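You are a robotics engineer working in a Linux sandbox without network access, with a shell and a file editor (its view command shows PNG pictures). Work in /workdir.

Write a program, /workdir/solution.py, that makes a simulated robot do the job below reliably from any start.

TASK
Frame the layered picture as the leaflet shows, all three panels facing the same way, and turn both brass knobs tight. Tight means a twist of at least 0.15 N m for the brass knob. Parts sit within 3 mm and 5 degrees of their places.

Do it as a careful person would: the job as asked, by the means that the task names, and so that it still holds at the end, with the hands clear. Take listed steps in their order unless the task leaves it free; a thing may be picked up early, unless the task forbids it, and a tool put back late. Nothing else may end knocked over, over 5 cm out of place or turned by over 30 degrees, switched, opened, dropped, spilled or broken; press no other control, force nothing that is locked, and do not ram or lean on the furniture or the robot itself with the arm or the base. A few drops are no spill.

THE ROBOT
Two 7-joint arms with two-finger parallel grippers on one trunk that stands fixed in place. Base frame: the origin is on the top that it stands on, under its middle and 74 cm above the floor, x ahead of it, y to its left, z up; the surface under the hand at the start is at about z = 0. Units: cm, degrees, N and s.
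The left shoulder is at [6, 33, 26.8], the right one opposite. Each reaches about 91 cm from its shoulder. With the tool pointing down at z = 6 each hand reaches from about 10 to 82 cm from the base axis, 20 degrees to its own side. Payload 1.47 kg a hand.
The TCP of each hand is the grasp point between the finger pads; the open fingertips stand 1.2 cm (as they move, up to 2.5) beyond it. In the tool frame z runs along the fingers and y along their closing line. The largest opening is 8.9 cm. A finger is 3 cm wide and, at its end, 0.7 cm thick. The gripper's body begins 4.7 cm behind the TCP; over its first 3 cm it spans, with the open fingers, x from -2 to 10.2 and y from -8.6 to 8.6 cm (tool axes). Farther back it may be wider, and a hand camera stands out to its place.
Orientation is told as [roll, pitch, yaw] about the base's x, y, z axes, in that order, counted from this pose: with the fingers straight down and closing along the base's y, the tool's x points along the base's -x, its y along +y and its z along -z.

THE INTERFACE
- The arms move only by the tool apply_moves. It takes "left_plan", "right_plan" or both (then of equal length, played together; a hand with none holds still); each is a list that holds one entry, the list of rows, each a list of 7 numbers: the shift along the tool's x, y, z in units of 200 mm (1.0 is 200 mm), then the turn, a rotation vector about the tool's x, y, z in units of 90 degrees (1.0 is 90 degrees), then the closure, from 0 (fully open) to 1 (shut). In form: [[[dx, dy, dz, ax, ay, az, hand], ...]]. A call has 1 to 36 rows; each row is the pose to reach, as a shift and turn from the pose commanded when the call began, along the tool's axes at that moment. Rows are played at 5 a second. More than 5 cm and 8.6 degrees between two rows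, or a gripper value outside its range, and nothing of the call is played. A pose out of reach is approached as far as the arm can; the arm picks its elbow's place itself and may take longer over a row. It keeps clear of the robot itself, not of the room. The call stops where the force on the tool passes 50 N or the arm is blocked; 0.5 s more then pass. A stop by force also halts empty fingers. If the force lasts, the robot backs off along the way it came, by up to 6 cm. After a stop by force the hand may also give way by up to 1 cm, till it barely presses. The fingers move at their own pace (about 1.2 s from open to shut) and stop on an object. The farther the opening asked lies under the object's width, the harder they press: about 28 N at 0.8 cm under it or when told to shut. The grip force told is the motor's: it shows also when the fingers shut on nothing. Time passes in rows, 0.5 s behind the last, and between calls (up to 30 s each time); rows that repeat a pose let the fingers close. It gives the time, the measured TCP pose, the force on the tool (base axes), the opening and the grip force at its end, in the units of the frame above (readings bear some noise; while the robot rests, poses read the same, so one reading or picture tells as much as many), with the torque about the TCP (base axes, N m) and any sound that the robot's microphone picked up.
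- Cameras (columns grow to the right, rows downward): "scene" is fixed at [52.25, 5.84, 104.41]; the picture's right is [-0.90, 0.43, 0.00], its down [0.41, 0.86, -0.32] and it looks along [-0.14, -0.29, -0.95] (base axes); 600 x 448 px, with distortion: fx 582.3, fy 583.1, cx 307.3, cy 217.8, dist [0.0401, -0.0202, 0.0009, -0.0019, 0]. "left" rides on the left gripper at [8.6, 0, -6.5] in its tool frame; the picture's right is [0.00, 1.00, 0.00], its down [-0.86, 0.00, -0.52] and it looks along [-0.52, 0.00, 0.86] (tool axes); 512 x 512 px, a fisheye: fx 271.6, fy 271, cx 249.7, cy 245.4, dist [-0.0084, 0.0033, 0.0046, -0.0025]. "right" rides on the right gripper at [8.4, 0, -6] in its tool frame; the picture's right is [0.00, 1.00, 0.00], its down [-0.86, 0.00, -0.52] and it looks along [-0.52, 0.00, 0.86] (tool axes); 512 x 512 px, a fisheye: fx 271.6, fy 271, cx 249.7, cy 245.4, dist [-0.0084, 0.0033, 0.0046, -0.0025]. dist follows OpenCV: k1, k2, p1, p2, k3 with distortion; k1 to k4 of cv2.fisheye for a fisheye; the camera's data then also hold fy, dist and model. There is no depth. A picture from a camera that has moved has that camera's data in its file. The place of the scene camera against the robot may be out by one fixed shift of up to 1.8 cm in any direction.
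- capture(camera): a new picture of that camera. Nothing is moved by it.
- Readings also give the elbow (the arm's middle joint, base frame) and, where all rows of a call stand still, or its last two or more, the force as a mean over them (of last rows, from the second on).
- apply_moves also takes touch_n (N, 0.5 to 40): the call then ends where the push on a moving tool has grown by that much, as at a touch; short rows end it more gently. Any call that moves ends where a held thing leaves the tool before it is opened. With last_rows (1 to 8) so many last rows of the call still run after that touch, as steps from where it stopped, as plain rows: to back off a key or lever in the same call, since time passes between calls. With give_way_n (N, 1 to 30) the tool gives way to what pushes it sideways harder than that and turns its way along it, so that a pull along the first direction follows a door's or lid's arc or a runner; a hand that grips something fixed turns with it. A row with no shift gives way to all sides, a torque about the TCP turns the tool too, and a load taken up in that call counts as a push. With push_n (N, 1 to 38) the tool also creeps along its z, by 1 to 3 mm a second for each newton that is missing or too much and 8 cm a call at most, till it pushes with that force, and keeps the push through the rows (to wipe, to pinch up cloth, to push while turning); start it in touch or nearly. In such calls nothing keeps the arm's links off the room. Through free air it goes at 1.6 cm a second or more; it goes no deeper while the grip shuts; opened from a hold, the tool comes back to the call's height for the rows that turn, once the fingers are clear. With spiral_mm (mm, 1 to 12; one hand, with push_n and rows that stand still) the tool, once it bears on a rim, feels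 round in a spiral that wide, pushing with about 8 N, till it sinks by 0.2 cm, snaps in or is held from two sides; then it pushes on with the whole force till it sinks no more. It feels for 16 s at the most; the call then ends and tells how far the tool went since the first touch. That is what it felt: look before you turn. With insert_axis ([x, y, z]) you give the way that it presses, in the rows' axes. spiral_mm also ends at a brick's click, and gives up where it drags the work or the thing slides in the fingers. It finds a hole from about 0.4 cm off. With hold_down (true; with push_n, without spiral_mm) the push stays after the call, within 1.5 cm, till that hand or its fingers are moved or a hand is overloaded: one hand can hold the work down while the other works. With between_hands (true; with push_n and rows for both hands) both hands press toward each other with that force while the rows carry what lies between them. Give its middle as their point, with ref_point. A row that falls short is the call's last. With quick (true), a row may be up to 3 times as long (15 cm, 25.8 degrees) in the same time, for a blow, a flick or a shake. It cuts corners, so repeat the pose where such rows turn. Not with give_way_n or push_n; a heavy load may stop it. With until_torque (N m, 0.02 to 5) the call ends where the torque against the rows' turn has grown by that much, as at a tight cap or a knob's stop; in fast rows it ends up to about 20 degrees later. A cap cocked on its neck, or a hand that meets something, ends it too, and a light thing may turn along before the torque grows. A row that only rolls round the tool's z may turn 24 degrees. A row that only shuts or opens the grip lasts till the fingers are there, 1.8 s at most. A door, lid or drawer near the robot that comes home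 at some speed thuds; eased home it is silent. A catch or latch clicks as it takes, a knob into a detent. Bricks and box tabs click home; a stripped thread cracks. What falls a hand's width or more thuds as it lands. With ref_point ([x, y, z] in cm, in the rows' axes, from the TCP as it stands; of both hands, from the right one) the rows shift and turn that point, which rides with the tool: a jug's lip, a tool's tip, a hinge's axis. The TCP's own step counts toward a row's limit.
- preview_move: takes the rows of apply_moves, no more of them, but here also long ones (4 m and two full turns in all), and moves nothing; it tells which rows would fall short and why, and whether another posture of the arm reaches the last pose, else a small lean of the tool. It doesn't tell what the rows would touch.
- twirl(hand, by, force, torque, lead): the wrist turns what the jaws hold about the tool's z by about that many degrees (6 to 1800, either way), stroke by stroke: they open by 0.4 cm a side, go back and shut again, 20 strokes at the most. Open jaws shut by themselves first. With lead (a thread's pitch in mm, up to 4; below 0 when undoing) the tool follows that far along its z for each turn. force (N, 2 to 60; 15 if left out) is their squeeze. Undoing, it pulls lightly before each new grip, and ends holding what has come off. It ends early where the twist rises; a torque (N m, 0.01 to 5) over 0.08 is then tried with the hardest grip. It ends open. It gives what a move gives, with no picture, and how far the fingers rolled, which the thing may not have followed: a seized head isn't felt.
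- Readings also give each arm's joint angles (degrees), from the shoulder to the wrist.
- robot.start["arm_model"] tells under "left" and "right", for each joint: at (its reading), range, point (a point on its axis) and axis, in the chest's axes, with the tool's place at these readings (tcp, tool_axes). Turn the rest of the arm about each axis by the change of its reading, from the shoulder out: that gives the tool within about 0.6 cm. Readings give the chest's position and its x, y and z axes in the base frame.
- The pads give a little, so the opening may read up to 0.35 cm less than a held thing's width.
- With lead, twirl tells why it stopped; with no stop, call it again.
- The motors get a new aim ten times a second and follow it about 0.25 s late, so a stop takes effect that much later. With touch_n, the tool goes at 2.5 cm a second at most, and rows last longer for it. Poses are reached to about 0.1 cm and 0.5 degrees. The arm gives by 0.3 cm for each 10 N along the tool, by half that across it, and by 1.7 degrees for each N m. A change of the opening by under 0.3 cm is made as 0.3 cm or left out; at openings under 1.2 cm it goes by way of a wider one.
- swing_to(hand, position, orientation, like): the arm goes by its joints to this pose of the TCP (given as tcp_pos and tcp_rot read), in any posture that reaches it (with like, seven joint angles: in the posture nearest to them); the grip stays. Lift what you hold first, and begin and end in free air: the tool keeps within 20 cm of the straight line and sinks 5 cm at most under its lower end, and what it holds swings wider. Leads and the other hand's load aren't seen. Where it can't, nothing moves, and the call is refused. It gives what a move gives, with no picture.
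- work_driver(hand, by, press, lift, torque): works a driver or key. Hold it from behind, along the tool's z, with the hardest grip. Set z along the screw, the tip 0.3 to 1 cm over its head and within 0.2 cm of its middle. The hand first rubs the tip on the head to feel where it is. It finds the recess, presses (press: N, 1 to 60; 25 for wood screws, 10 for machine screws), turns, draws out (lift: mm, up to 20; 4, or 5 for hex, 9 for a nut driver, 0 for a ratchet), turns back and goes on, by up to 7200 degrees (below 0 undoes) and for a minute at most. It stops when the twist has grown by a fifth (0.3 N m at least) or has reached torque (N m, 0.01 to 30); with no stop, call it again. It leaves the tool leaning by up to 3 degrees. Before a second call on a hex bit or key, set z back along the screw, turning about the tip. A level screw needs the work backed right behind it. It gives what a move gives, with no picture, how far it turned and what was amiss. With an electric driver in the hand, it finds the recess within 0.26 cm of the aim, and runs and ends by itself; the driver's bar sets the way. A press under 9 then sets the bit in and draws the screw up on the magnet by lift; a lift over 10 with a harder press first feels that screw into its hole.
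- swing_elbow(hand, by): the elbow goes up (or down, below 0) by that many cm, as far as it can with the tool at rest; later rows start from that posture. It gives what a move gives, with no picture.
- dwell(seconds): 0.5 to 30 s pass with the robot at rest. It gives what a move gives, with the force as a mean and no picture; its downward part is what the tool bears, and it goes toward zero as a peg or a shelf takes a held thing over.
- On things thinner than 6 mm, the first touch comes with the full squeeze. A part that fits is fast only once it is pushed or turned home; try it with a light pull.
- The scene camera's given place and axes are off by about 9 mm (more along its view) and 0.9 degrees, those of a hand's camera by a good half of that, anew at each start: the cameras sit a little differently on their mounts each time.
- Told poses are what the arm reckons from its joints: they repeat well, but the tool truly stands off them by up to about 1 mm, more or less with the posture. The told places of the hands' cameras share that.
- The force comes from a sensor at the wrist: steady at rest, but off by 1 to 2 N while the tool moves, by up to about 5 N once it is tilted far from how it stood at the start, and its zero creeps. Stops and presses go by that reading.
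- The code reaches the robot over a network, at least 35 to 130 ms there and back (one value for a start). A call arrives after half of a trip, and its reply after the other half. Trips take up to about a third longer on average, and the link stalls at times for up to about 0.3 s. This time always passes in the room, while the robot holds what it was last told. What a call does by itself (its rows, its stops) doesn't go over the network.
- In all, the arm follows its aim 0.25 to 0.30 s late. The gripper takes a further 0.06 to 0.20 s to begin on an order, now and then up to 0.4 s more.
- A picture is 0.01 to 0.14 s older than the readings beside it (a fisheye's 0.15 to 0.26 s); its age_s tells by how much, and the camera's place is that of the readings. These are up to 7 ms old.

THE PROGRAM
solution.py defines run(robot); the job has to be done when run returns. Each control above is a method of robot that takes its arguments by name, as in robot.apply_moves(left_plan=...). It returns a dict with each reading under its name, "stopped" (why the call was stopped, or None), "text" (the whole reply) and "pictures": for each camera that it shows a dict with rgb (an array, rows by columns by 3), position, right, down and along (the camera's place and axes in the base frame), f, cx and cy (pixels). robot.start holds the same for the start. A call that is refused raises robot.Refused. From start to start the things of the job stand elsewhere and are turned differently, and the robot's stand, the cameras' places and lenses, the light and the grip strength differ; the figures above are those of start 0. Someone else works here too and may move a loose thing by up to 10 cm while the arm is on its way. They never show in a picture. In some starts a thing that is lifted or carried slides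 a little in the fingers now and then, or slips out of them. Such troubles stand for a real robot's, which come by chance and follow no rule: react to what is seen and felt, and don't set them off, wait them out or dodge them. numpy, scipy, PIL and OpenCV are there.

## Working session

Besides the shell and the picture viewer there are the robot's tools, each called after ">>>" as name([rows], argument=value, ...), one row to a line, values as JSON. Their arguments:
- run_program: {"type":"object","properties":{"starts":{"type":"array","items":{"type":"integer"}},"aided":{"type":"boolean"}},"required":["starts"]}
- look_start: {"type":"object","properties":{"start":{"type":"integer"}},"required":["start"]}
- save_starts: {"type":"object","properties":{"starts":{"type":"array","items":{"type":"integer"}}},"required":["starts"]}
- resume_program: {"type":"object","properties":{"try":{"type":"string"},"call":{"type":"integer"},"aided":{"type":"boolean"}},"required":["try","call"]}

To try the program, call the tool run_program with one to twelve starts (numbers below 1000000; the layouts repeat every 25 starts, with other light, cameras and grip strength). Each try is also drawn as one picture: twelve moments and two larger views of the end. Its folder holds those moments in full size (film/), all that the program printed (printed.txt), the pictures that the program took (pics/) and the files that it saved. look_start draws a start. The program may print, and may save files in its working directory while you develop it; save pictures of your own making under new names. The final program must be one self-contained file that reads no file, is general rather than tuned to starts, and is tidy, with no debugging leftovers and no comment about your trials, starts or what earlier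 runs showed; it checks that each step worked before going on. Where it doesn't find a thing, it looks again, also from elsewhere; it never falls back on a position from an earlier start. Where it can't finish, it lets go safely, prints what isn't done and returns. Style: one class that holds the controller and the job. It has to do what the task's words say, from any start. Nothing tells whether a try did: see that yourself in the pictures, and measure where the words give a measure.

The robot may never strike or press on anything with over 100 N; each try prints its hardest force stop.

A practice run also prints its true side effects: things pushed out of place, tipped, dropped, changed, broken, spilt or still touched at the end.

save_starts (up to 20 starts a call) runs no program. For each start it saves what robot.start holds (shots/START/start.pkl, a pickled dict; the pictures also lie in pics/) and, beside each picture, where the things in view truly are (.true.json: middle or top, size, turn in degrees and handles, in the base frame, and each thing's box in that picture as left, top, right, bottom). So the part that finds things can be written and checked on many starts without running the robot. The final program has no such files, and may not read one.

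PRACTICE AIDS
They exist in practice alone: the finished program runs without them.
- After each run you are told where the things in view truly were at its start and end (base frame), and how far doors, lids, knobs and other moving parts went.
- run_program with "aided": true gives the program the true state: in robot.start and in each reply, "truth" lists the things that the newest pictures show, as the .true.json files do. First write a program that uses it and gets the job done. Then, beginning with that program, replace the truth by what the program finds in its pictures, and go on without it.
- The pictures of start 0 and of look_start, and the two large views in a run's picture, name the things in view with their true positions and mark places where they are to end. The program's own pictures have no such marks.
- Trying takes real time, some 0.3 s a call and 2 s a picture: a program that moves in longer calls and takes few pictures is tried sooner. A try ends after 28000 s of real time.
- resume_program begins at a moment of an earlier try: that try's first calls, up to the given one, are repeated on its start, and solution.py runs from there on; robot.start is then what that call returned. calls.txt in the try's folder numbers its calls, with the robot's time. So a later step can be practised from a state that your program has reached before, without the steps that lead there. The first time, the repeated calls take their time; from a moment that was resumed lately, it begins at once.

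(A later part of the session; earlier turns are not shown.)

View /workdir/v/a.png

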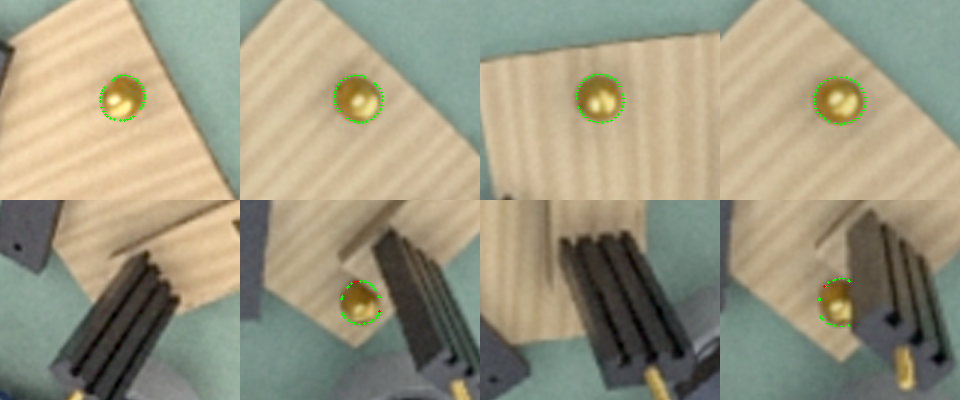

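>>> run_program(starts=[602,604,605,607,608,609,611,613,614,615,618,623])

```text
start 602: the program ran to its end; ended at 1041 s after 607 calls; force stops 0; side effects: none; picture: runs/035_start602/film.png
truly, at the start (base frame, cm): picture plinth middle [35.2, -38.6, 1.4], turned 8.0 degrees; frame post middle [46.0, -57.5, 1.5], turned -28.0 degrees; frame post middle [53.0, -53.6, 9.1], turned 16.0 degrees; frame rail middle [64.0, -77.2, 1.6], turned 158.0 degrees; meadow panel middle [17.0, -21.4, 3.7], turned -41.0 degrees; hills panel middle [13.7, -25.4, 5.4], turned -41.0 degrees; sky panel middle [20.4, -17.5, 7.2], turned -41.0 degrees; brass knob middle [55.4, -63.8, 2.0], turned -23.0 degrees; brass knob middle [68.6, -71.6, 2.0], turned 92.0 degrees; leaflet middle [44.7, -3.6, 13.3], turned -39.0 degrees; panel rack middle [17.0, -21.4, 1.2], turned -41.0 degrees; moulding board middle [58.5, -64.5, 1.3], turned -28.0 degrees
truly, at the end (base frame, cm): picture plinth middle [35.2, -38.6, 1.4], turned 8.0 degrees; frame post middle [25.8, -40.0, 9.6], turned -172.0 degrees; frame post middle [44.6, -37.2, 9.6], turned 8.0 degrees; frame rail middle [35.3, -38.6, 16.1], turned 9.0 degrees; meadow panel middle [35.4, -40.0, 5.5], turned 8.0 degrees; hills panel middle [35.2, -38.6, 7.2], turned 8.0 degrees; sky panel middle [35.0, -37.3, 9.0], turned 8.0 degrees; brass knob middle [25.6, -40.0, 18.1], turned 53.0 degrees; brass knob middle [44.8, -37.2, 18.1], turned 108.0 degrees; leaflet middle [44.7, -3.6, 13.3], turned -39.0 degrees
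Trying again: the fingers met something on their way to the meadow.
Trying again: no free way was found for the right arm.
The picture is framed and both knobs are tight.
done 8 calls 589 pics 79 real 2123 cpu 201

start 604: the program ran to its end; ended at 1069 s after 635 calls; force stops 0; side effects: none; picture: runs/035_start604/film.png
truly, at the start (base frame, cm): picture plinth middle [39.4, -35.4, 1.4], turned 165.0 degrees; frame post middle [67.8, -69.1, 1.8], turned 116.0 degrees; frame post middle [51.2, -52.3, 1.8], turned -45.0 degrees; frame rail middle [46.0, -71.0, 1.5], turned 128.0 degrees; meadow panel middle [17.0, -21.5, 3.7], turned -43.0 degrees; hills panel middle [13.5, -25.3, 5.4], turned -43.0 degrees; sky panel middle [20.6, -17.7, 7.2], turned -43.0 degrees; brass knob middle [45.8, -58.8, 2.0], turned 124.0 degrees; brass knob middle [55.5, -60.1, 2.0], turned -46.0 degrees; leaflet middle [44.3, -6.7, 13.3], turned -44.0 degrees; panel rack middle [17.0, -21.5, 1.2], turned -43.0 degrees
truly, at the end (base frame, cm): picture plinth middle [39.4, -35.4, 1.4], turned 165.0 degrees; frame post middle [30.2, -33.0, 9.6], turned 164.0 degrees; frame post middle [48.6, -37.8, 9.6], turned -15.0 degrees; frame rail middle [39.4, -35.4, 16.1], turned 166.0 degrees; hills panel middle [39.4, -35.4, 7.2], turned 166.0 degrees; sky panel middle [39.0, -36.8, 9.0], turned 166.0 degrees; brass knob middle [48.8, -37.9, 18.1], turned -158.0 degrees; brass knob middle [30.0, -33.0, 18.1], turned -87.0 degrees; leaflet middle [44.3, -6.7, 13.3], turned -44.0 degrees
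Trying again: the post slipped out of the fingers.
Trying again: the meadow has slid in the fingers.
The picture is framed and both knobs are tight.
done 8 calls 630 pics 88 real 2127 cpu 181

start 605: the program ran to its end; ended at 490 s after 350 calls; force stops 0; side effects: none; picture: runs/035_start605/film.png
truly, at the start (base frame, cm): picture plinth middle [34.1, -39.9, 1.4], turned -147.0 degrees; frame post middle [61.2, -73.3, 1.8], turned 153.0 degrees; frame post middle [63.7, -53.1, 8.3], turned -55.0 degrees; frame rail middle [44.4, -68.6, 1.6], turned -29.0 degrees; meadow panel middle [18.3, -22.3, 3.7], turned -53.0 degrees; hills panel middle [14.1, -25.4, 5.4], turned -53.0 degrees; sky panel middle [22.5, -19.1, 7.2], turned -53.0 degrees; brass knob middle [71.8, -67.3, 2.0], turned -174.0 degrees; brass knob middle [56.0, -63.1, 2.0], turned 77.0 degrees; leaflet middle [47.1, -7.8, 13.3], turned -38.0 degrees; panel rack middle [18.3, -22.3, 1.2], turned -53.0 degrees
truly, at the end (base frame, cm): picture plinth middle [34.1, -39.9, 1.4], turned -147.0 degrees; frame post middle [26.1, -45.1, 9.6], turned -147.0 degrees; frame post middle [42.0, -34.8, 9.6], turned 33.0 degrees; frame rail middle [44.4, -68.6, 1.6], turned -29.0 degrees; meadow panel middle [20.2, -20.9, 2.6], turned -53.0 degrees; hills panel middle [14.1, -25.4, 5.4], turned -53.0 degrees; sky panel middle [22.8, -18.9, 7.2], turned -53.0 degrees; brass knob middle [71.8, -67.3, 2.0], turned -174.0 degrees; brass knob middle [56.0, -63.1, 2.0], turned 77.0 degrees
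Trying again: the meadow slipped out of the fingers.
Trying again: no way was found to take hold of the meadow.
Trying again: no way was found to take hold of the meadow.
Trying again: no way was found to take hold of the meadow.
Trying again: no way was found to take hold of the meadow.
Trying again: no way was found to take hold of the meadow.
Trying again: no way was found to take hold of the meadow.
Trying again: no way was found to take hold of the meadow.
Trying again: no way was found to take hold of the meadow.
Trying again: no way was found to take hold of the meadow.
Trying again: no way was found to take hold of the meadow.
Trying again: no way was found to take hold of the meadow.
Trying again: no way was found to take hold of the meadow.
Trying again: no way was found to take hold of the meadow.
Stopping: the meadow could not be brought to its place. Not in place yet: meadow, hills, sky, rail, knob, knob.
done 2 calls 350 pics 84 real 922 cpu 71

start 607: the program ran to its end; ended at 1171 s after 684 calls; force stops 0; side effects: none; picture: runs/035_start607/film.png
truly, at the start (base frame, cm): picture plinth middle [39.8, -24.7, 1.4], turned 10.0 degrees; frame post middle [16.6, 16.2, 1.8], turned 82.0 degrees; frame post middle [8.9, -9.0, 8.3], turned 165.0 degrees; frame rail middle [32.7, 4.9, 1.6], turned 122.0 degrees; meadow panel middle [63.3, -43.2, 3.7], turned 104.0 degrees; hills panel middle [68.4, -42.0, 5.4], turned 104.0 degrees; sky panel middle [58.3, -44.5, 7.2], turned 104.0 degrees; brass knob middle [24.3, -1.5, 2.0], turned 76.0 degrees; brass knob middle [25.6, 5.4, 2.0], turned 27.0 degrees; leaflet middle [35.6, -57.6, 13.3], turned 135.0 degrees; moulding board middle [22.9, 5.4, 1.3], turned 122.0 degrees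; panel rack middle [63.3, -43.2, 1.2], turned 104.0 degrees
truly, at the end (base frame, cm): picture plinth middle [39.8, -24.7, 1.4], turned 10.0 degrees; frame post middle [49.1, -23.1, 9.6], turned 10.0 degrees; frame post middle [30.5, -26.4, 9.6], turned -171.0 degrees; frame rail middle [39.9, -24.8, 16.1], turned -169.0 degrees; meadow panel middle [40.0, -26.1, 5.5], turned 10.0 degrees; hills panel middle [39.8, -24.7, 7.2], turned 10.0 degrees; sky panel middle [39.6, -23.4, 9.0], turned 10.0 degrees; brass knob middle [30.3, -26.5, 18.1], turned 3.0 degrees; brass knob middle [49.3, -23.0, 18.1], turned 120.0 degrees; leaflet middle [35.6, -57.6, 13.3], turned 135.0 degrees
Trying again: the hills has slid in the fingers.
Trying again: the hills stuck on its way in.
Trying again: the knob slipped out of the fingers.
Trying again: the knob slipped out of the fingers.
Trying again: the knob slipped out of the fingers.
The picture is framed and both knobs are tight.
done 8 calls 684 pics 103 real 2372 cpu 147

start 608: the program ran to its end; ended at 880 s after 552 calls; force stops 0; side effects: none; picture: runs/035_start608/film.png
truly, at the start (base frame, cm): picture plinth middle [37.7, -38.6, 1.4], turned -6.0 degrees; frame post middle [64.9, -72.2, 1.8], turned 126.0 degrees; frame post middle [60.6, -51.1, 8.3], turned 59.0 degrees; frame rail middle [55.2, -79.3, 1.6], turned 153.0 degrees; meadow panel middle [17.6, -22.0, 3.7], turned -53.0 degrees; hills panel middle [13.5, -25.1, 5.4], turned -53.0 degrees; sky panel middle [21.8, -18.9, 7.2], turned -53.0 degrees; brass knob middle [55.8, -67.8, 2.0], turned -82.0 degrees; brass knob middle [49.0, -55.4, 2.0], turned -131.0 degrees; leaflet middle [45.5, -7.9, 13.3], turned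 -35.0 degrees; panel rack middle [17.6, -22.0, 1.2], turned -53.0 degrees; moulding board middle [54.8, -64.4, 1.3], turned -53.0 degrees
truly, at the end (base frame, cm): picture plinth middle [37.7, -38.6, 1.4], turned -6.0 degrees; frame post middle [28.3, -37.5, 9.6], turned 173.0 degrees; frame post middle [47.2, -39.6, 9.6], turned -7.0 degrees; frame rail middle [37.7, -38.7, 16.1], turned 174.0 degrees; meadow panel middle [37.6, -40.0, 5.5], turned -6.0 degrees; hills panel middle [37.8, -38.6, 7.2], turned -6.0 degrees; sky panel middle [37.9, -37.2, 9.0], turned -6.0 degrees; brass knob middle [47.3, -39.6, 18.1], turned 40.0 degrees; brass knob middle [28.1, -37.5, 18.1], turned 25.0 degrees; leaflet middle [45.5, -7.9, 13.3], turned -35.0 degrees
Trying again: the hills has slid in the fingers.
Trying again: the knob slipped out of the fingers.
The picture is framed and both knobs are tight.
done 8 calls 550 pics 76 real 1683 cpu 96

start 609: the program ran to its end; ended at 968 s after 630 calls; force stops 0; side effects: none; picture: runs/035_start609/film.png
truly, at the start (base frame, cm): picture plinth middle [34.3, -40.6, 1.4], turned 56.0 degrees; frame post middle [53.0, -72.3, 3.2], turned 69.0 degrees; frame post middle [67.7, -55.7, 8.3], turned 179.0 degrees; frame rail middle [50.1, -74.6, 1.6], turned -21.0 degrees; meadow panel middle [16.4, -20.0, 3.7], turned -60.0 degrees; hills panel middle [11.9, -22.6, 5.4], turned -60.0 degrees; sky panel middle [20.9, -17.4, 7.2], turned -60.0 degrees; brass knob middle [64.6, -70.4, 2.0], turned -109.0 degrees; brass knob middle [47.9, -58.1, 2.0], turned -173.0 degrees; leaflet middle [49.6, -6.2, 13.3], turned -34.0 degrees; moulding board middle [57.3, -65.1, 1.3], turned -45.0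 degrees; panel rack middle [16.4, -20.0, 1.2], turned -60.0 degrees
truly, at the end (base frame, cm): picture plinth middle [34.3, -40.6, 1.4], turned 56.0 degrees; frame post middle [29.0, -48.5, 9.6], turned -125.0 degrees; frame post middle [39.7, -32.8, 9.6], turned 55.0 degrees; frame rail middle [34.3, -40.7, 16.1], turned 55.0 degrees; meadow panel middle [35.5, -41.4, 5.5], turned 56.0 degrees; hills panel middle [34.4, -40.6, 7.2], turned 56.0 degrees; sky panel middle [33.2, -39.9, 9.0], turned 56.0 degrees; brass knob middle [28.9, -48.6, 18.1], turned -137.0 degrees; brass knob middle [39.8, -32.7, 18.1], turned -109.0 degrees
The picture is framed and both knobs are tight.
done 8 calls 628 pics 83 real 1884 cpu 86

start 611: the program ran to its end; ended at 1008 s after 604 calls; force stops 0; side effects: none; picture: runs/035_start611/film.png
truly, at the start (base frame, cm): picture plinth middle [29.2, -31.7, 1.4], turned 82.0 degrees; frame post middle [43.2, -48.8, 1.8], turned -66.0 degrees; frame post middle [58.0, -39.2, 1.0], turned 105.0 degrees; frame rail middle [45.3, -64.6, 1.6], turned -42.0 degrees; meadow panel middle [10.9, -15.5, 3.7], turned -54.0 degrees; hills panel middle [6.7, -18.6, 5.4], turned -54.0 degrees; sky panel middle [15.2, -12.5, 7.2], turned -54.0 degrees; brass knob middle [60.0, -65.6, 2.0], turned -168.0 degrees; brass knob middle [63.7, -60.0, 2.0], turned -49.0 degrees; leaflet middle [37.4, -4.3, 13.3], turned -45.0 degrees; moulding board middle [50.3, -59.0, 1.3], turned -42.0 degrees
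truly, at the end (base frame, cm): picture plinth middle [29.2, -31.7, 1.4], turned 82.0 degrees; frame post middle [27.8, -41.1, 9.6], turned -99.0 degrees; frame post middle [30.5, -22.3, 9.6], turned 81.0 degrees; frame rail middle [29.3, -31.6, 16.1], turned 82.0 degrees; meadow panel middle [30.6, -31.9, 5.5], turned 82.0 degrees; hills panel middle [29.2, -31.7, 7.2], turned 82.0 degrees; sky panel middle [27.8, -31.4, 9.0], turned 82.0 degrees; brass knob middle [30.5, -22.1, 18.1], turned 98.0 degrees; brass knob middle [27.8, -41.2, 18.1], turned -138.0 degrees; leaflet middle [37.4, -4.3, 13.3], turned -45.0 degrees
Trying again: the sky stuck on its way in.
Trying again: the sky stuck on its way in.
Trying again: the sky stuck on its way in.
Trying again: the rail slipped out of the fingers.
The picture is framed and both knobs are tight.
done 8 calls 602 pics 83 real 2027 cpu 89

start 613: the program ran to its end; ended at 1067 s after 642 calls; force stops 0; side effects: none; picture: runs/035_start613/film.png
truly, at the start (base frame, cm): picture plinth middle [38.0, -24.6, 1.4], turned -36.0 degrees; frame post middle [19.3, 5.6, 1.8], turned -178.0 degrees; frame post middle [10.4, -15.5, 1.0], turned 48.0 degrees; frame rail middle [34.2, 1.7, 1.6], turned -44.0 degrees; meadow panel middle [59.8, -41.4, 3.7], turned 143.0 degrees; hills panel middle [63.0, -37.2, 5.4], turned 143.0 degrees; sky panel middle [56.7, -45.5, 7.2], turned 143.0 degrees; brass knob middle [22.7, 16.1, 2.0], turned -56.0 degrees; brass knob middle [29.0, -6.0, 1.6], turned 53.0 degrees; leaflet middle [32.1, -58.5, 13.3], turned 138.0 degrees; panel rack middle [59.8, -41.4, 1.2], turned 143.0 degrees; moulding board middle [19.9, 4.2, 1.3], turned 136.0 degrees
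truly, at the end (base frame, cm): picture plinth middle [38.0, -24.6, 1.4], turned -36.0 degrees; frame post middle [30.3, -19.1, 9.6], turned 144.0 degrees; frame post middle [45.8, -30.1, 9.6], turned -36.0 degrees; frame rail middle [38.0, -24.7, 16.1], turned 145.0 degrees; meadow panel middle [38.9, -23.4, 5.5], turned 145.0 degrees; hills panel middle [38.1, -24.6, 7.2], turned 145.0 degrees; sky panel middle [37.2, -25.7, 9.0], turned 145.0 degrees; brass knob middle [30.2, -19.0, 18.1], turned -85.0 degrees; brass knob middle [45.9, -30.2, 18.1], turned -75.0 degrees; leaflet middle [32.1, -58.5, 13.3], turned 138.0 degrees
Trying again: the hills missed its grooves.
Trying again: the rail slipped out of the fingers.
The picture is framed and both knobs are tight.
done 8 calls 641 pics 88 real 2035 cpu 118

start 614: the program ran to its end; ended at 934 s after 558 calls; force stops 0; side effects: none; picture: runs/035_start614/film.png
truly, at the start (base frame, cm): picture plinth middle [41.6, -40.4, 1.4], turned 147.0 degrees; frame post middle [66.5, -63.9, 3.6], turned 140.0 degrees; frame post middle [66.6, -50.9, 8.3], turned -116.0 degrees; frame rail middle [49.0, -71.8, 1.6], turned 126.0 degrees; meadow panel middle [17.5, -22.3, 3.7], turned -52.0 degrees; hills panel middle [13.4, -25.5, 5.4], turned -52.0 degrees; sky panel middle [21.6, -19.1, 7.2], turned -52.0 degrees; brass knob middle [58.5, -68.4, 2.0], turned -31.0 degrees; brass knob middle [52.5, -61.4, 2.0], turned 162.0 degrees; leaflet middle [40.8, -5.9, 13.3], turned -48.0 degrees; moulding board middle [58.8, -67.2, 1.3], turned -38.0 degrees; panel rack middle [17.5, -22.3, 1.2], turned -52.0 degrees
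truly, at the end (base frame, cm): picture plinth middle [41.6, -40.4, 1.4], turned 147.0 degrees; frame post middle [49.6, -45.5, 9.6], turned -33.0 degrees; frame post middle [33.6, -35.3, 9.6], turned 147.0 degrees; frame rail middle [41.6, -40.3, 16.1], turned 147.0 degrees; meadow panel middle [42.3, -39.2, 5.5], turned 148.0 degrees; hills panel middle [41.6, -40.4, 7.2], turned 148.0 degrees; sky panel middle [40.8, -41.5, 9.0], turned 148.0 degrees; brass knob middle [49.8, -45.6, 18.1], turned -55.0 degrees; brass knob middle [33.4, -35.2, 18.1], turned -165.0 degrees; leaflet middle [40.8, -5.9, 13.3], turned -48.0 degrees
The picture is framed and both knobs are tight.
done 8 calls 555 pics 74 real 1809 cpu 106

start 615: the program ran to its end; ended at 932 s after 569 calls; force stops 0; side effects: none; picture: runs/035_start615/film.png
truly, at the start (base frame, cm): picture plinth middle [34.7, -41.8, 1.4], turned 119.0 degrees; frame post middle [44.8, -61.2, 1.8], turned -64.0 degrees; frame post middle [58.0, -47.4, 8.3], turned 50.0 degrees; frame rail middle [55.2, -74.9, 1.6], turned -137.0 degrees; meadow panel middle [16.4, -21.5, 3.7], turned -54.0 degrees; hills panel middle [12.1, -24.5, 5.4], turned -54.0 degrees; sky panel middle [20.6, -18.4, 7.2], turned -54.0 degrees; brass knob middle [53.4, -49.5, 1.6], turned -18.0 degrees; brass knob middle [48.8, -56.6, 2.0], turned -103.0 degrees; leaflet middle [40.7, -8.4, 13.3], turned -59.0 degrees; panel rack middle [16.4, -21.5, 1.2], turned -54.0 degrees; moulding board middle [57.3, -65.1, 1.3], turned -45.0 degrees
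truly, at the end (base frame, cm): picture plinth middle [34.7, -41.8, 1.4], turned 119.0 degrees; frame post middle [30.0, -33.5, 9.6], turned 119.0 degrees; frame post middle [39.3, -50.1, 9.6], turned -61.0 degrees; frame rail middle [34.7, -41.8, 16.1], turned 119.0 degrees; meadow panel middle [33.5, -42.5, 5.5], turned -60.0 degrees; hills panel middle [34.7, -41.8, 7.2], turned -60.0 degrees; sky panel middle [35.9, -41.1, 9.0], turned -61.0 degrees; brass knob middle [29.9, -33.4, 18.1], turned 144.0 degrees; brass knob middle [39.4, -50.2, 18.1], turned -8.0 degrees; leaflet middle [40.7, -8.4, 13.3], turned -59.0 degrees
The picture is framed and both knobs are tight.
done 8 calls 560 pics 74 real 1921 cpu 157

start 618: the program ran to its end; ended at 1182 s after 674 calls; force stops 0; side effects: none; picture: runs/035_start618/film.png
truly, at the start (base frame, cm): picture plinth middle [43.0, -22.2, 1.4], turned 8.0 degrees; frame post middle [30.4, -4.3, 1.8], turned 123.0 degrees; frame post middle [13.3, -13.8, 8.3], turned -80.0 degrees; frame rail middle [30.4, 8.0, 1.6], turned 129.0 degrees; meadow panel middle [61.7, -41.1, 3.7], turned 112.0 degrees; hills panel middle [66.5, -39.1, 5.4], turned 112.0 degrees; sky panel middle [56.8, -43.1, 7.2], turned 112.0 degrees; brass knob middle [5.4, 7.9, 1.2], turned 171.0 degrees; brass knob middle [24.1, 1.6, 2.0], turned -105.0 degrees; leaflet middle [29.5, -56.4, 13.3], turned 143.0 degrees; moulding board middle [24.5, 3.3, 1.3], turned 129.0 degrees; panel rack middle [61.7, -41.1, 1.2], turned 112.0 degrees
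truly, at the end (base frame, cm): picture plinth middle [43.0, -22.2, 1.4], turned 8.0 degrees; frame post middle [33.6, -23.6, 9.6], turned -172.0 degrees; frame post middle [52.3, -20.8, 9.6], turned 8.0 degrees; frame rail middle [43.0, -22.2, 16.1], turned -172.0 degrees; meadow panel middle [43.2, -23.6, 5.5], turned 8.0 degrees; hills panel middle [43.0, -22.2, 7.2], turned 8.0 degrees; sky panel middle [42.8, -20.8, 9.0], turned 8.0 degrees; brass knob middle [52.5, -20.8, 18.1], turned 134.0 degrees; brass knob middle [33.4, -23.6, 18.1], turned 34.0 degrees; leaflet middle [29.5, -56.4, 13.3], turned 143.0 degrees
Trying again: the hills stuck on its way in.
Trying again: the rail slipped out of the fingers.
Trying again: the knob slipped out of the fingers.
The picture is framed and both knobs are tight.
done 8 calls 674 pics 99 real 2281 cpu 161

start 623: the program ran to its end; ended at 1297 s after 775 calls; force stops 0; side effects: none; picture: runs/035_start623/film.png
truly, at the start (base frame, cm): picture plinth middle [42.9, -20.8, 1.4], turned -11.0 degrees; frame post middle [14.8, 0.7, 9.4], turned 138.0 degrees; frame post middle [28.1, -17.2, 3.2], turned -11.0 degrees; frame rail middle [21.7, 11.3, 1.6], turned 174.0 degrees; meadow panel middle [62.5, -41.7, 3.7], turned 109.0 degrees; hills panel middle [67.5, -40.0, 5.4], turned 109.0 degrees; sky panel middle [57.6, -43.4, 7.2], turned 109.0 degrees; brass knob middle [32.5, -0.3, 2.0], turned 162.0 degrees; leaflet middle [37.4, -56.6, 13.3], turned 138.0 degrees; moulding board middle [22.6, 3.0, 1.3], turned 138.0 degrees; panel rack middle [62.5, -41.7, 1.2], turned 109.0 degrees
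truly, at the end (base frame, cm): picture plinth middle [42.9, -20.8, 1.4], turned -11.0 degrees; frame post middle [33.6, -18.9, 9.6], turned 169.0 degrees; frame post middle [52.2, -22.6, 9.6], turned -12.0 degrees; frame rail middle [42.9, -20.7, 16.1], turned -11.0 degrees; meadow panel middle [42.6, -22.2, 5.5], turned -11.0 degrees; hills panel middle [42.9, -20.8, 7.2], turned -11.0 degrees; sky panel middle [43.2, -19.4, 9.0], turned -11.0 degrees; brass knob middle [52.3, -22.6, 18.1], turned 117.0 degrees; brass knob middle [33.4, -18.9, 18.1], turned 131.0 degrees; leaflet middle [37.4, -56.6, 13.3], turned 138.0 degrees
Trying again: the post slipped out of the fingers.
Trying again: the post slipped out of the fingers.
Trying again: the post stuck on its way in.
Trying again: the post has slid in the fingers.
Trying again: the knob has slid in the fingers.
The picture is framed and both knobs are tight.
done 8 calls 775 pics 104 real 2493 cpu 126
```

View /workdir/runs/035_start605/film.png

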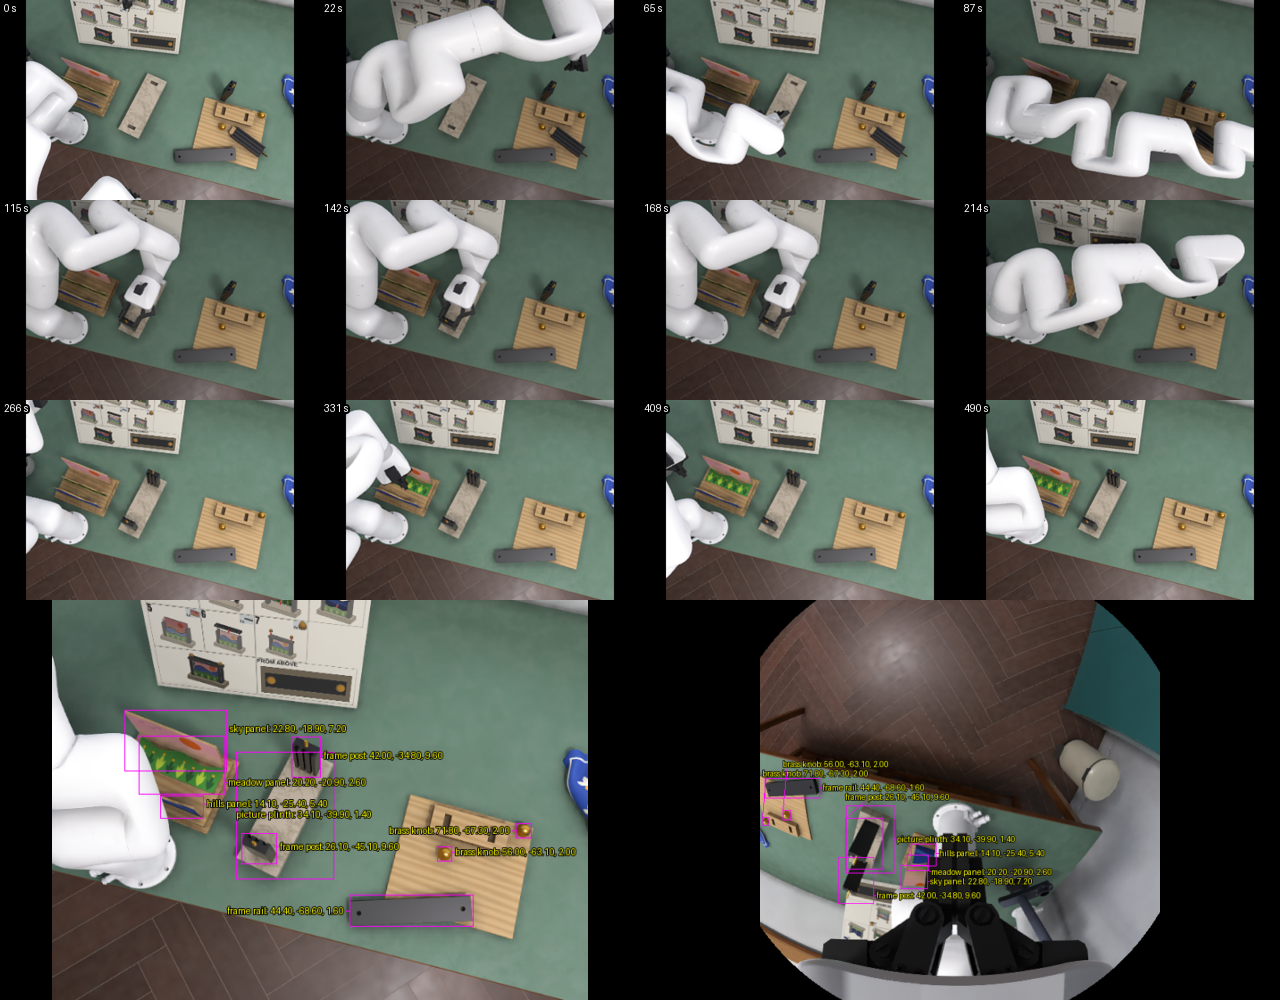

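```bash
cd /workdir && cp -r src /tmp/src_035; for d in runs/035*; do grep -B4 "slipped out" $d/log.txt | grep -E "swing|apply|slipped" | sed -E 's/ +/ /g; s/F\[[^]]*\]//; s/STOP.*left the tool.*/LEFT/' | cut -c1-90 | tr '\n' ';' | sed 's/fingers.;/\n/g' | sed -E 's/ ?#[0-9]+//g; s/!! Trying again: the//; s/slipped out of the//' | cut -c1-260; done
```

```text
 swing_to REFUSED it found no way there; nothing moved [ -27. -22. 9. 156. -100. -6. ; t201 swing r p[ 49.79 -53.41 22.71]  w4.64 ; swing_to REFUSED it found no way there; nothing moved [ -27. -22. 9. 156. -100. -6. ; t203 swing r p[ 49.89 -45.4 22.07]  w1.59 
 t277 apply r {'touch_n': 5} p[ 19.63 -24.43 6.83]  w1.32 ; t279 apply r p[ 19.65 -24.42 6.82]  w0.4 ; t281 apply r {'touch_n': 15} p[ 19.66 -24.49 9.03]  w0.4 ; t283 apply r {'touch_n': 10} p[ 19.61 -24.47 13.02]  w0.0 LEFT; meadow  
 t571 apply r {'touch_n': 5} p[25.48 5.33 3.67]  w3.94 ; t572 apply r p[25.49 5.33 3.69]  w2.57 ; t573 apply r {'touch_n': 15} p[25.56 5.39 4.41]  w2.57 ; t575 apply r {'touch_n': 10} p[25.5 5.38 8.79]  w0.0 LEFT; knob  
 t604 apply r {'touch_n': 5} p[25.72 4.87 3.68]  w4.02 ; t606 apply r p[25.71 4.85 3.66]  w2.61 ; t607 apply r {'touch_n': 15} p[25.72 4.85 4.31]  w2.61 ; t609 apply r {'touch_n': 10} p[25.72 4.85 7.32]  w0.0 LEFT; knob  
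 t639 apply r {'touch_n': 15} p[25.63 4.8 4.42]  w2.5 ; t642 apply r {'touch_n': 10} p[25.67 4.8 10.38]  w2.5 ; t644 swing r p[38.49 -2.98 16.18]  w0.0 UNLIKE [ 34. -6. -20. 119. -2. 67. -25.] [ 5; knob  
 t678 apply r {'touch_n': 5} p[ 49.11 -55.43 3.67]  w3.92 ; t679 apply r p[ 49.11 -55.43 3.67]  w2.59 ; t680 apply r {'touch_n': 15} p[ 49.08 -55.49 4.34]  w2.59 ; t682 apply r {'touch_n': 10} p[ 49.11 -55.49 7.45]  w0.0 LEFT; knob  
 t558 apply r {'touch_n': 5} p[ 45.29 -64.59 3.55]  w6.0 ; t560 apply r p[ 45.29 -64.59 3.56]  w4.59 ; t562 apply r {'touch_n': 15} p[ 45.25 -64.52 4.22]  w4.59 ; t564 apply r {'touch_n': 10} p[ 45.3 -64.6 10.26]  w2.67 LEFT; rail  
 t565 apply r {'touch_n': 5} p[34.14 1.62 3.54]  w5.99 ; t567 apply r p[34.1 1.68 3.43]  w4.59 ; t568 apply r {'touch_n': 15} p[34.09 1.65 4.2 ]  w4.59 ; t569 apply r {'touch_n': 10} p[34.19 1.7 5.96]  w2.91 LEFT; rail  
 t465 apply r {'touch_n': 10} p[30.32 7.9 10.23]  w4.6 ; t466 apply r p[30.28 7.84 15.24]  w4.6 ; t468 swing r p[37.22 -0.1 18.5 ]  w2.21 UNLIKE [ 15. -17. 1. 130. 0. 67. 8.] [ 49. -; rail  
 t693 apply r {'touch_n': 5} p[45.34 -6.65 2.83]  w3.93 ; t694 apply r p[45.33 -6.66 2.83]  w2.55 ; t695 apply r {'touch_n': 15} p[45.33 -6.66 3.52]  w2.55 ; t698 apply r {'touch_n': 10} p[45.36 -6.67 7.47]  w0.0 LEFT; knob  
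 t90 apply r {'touch_n': 5} p[ 29.37 -19.3 5.73]  w6.01 ; t92 apply r p[ 29.37 -19.3 5.74]  w4.6 ; t93 apply r {'touch_n': 15} p[ 29.34 -19.28 6.35]  w4.6 ; t95 apply r {'touch_n': 10} p[ 29.73 -20.5 9.68]  w2.84 LEFT; post  
 t132 apply r {'touch_n': 5} p[ 30.6 -22.01 6.14]  w6.01 ; t135 apply r p[ 30.59 -22.02 6.15]  w4.64 ; t136 apply r {'touch_n': 15} p[ 30.66 -22.01 6.85]  w4.64 ; t138 apply r {'touch_n': 10} p[ 31.25 -23.75 11.86]  w2.24 LEFT; post  
```

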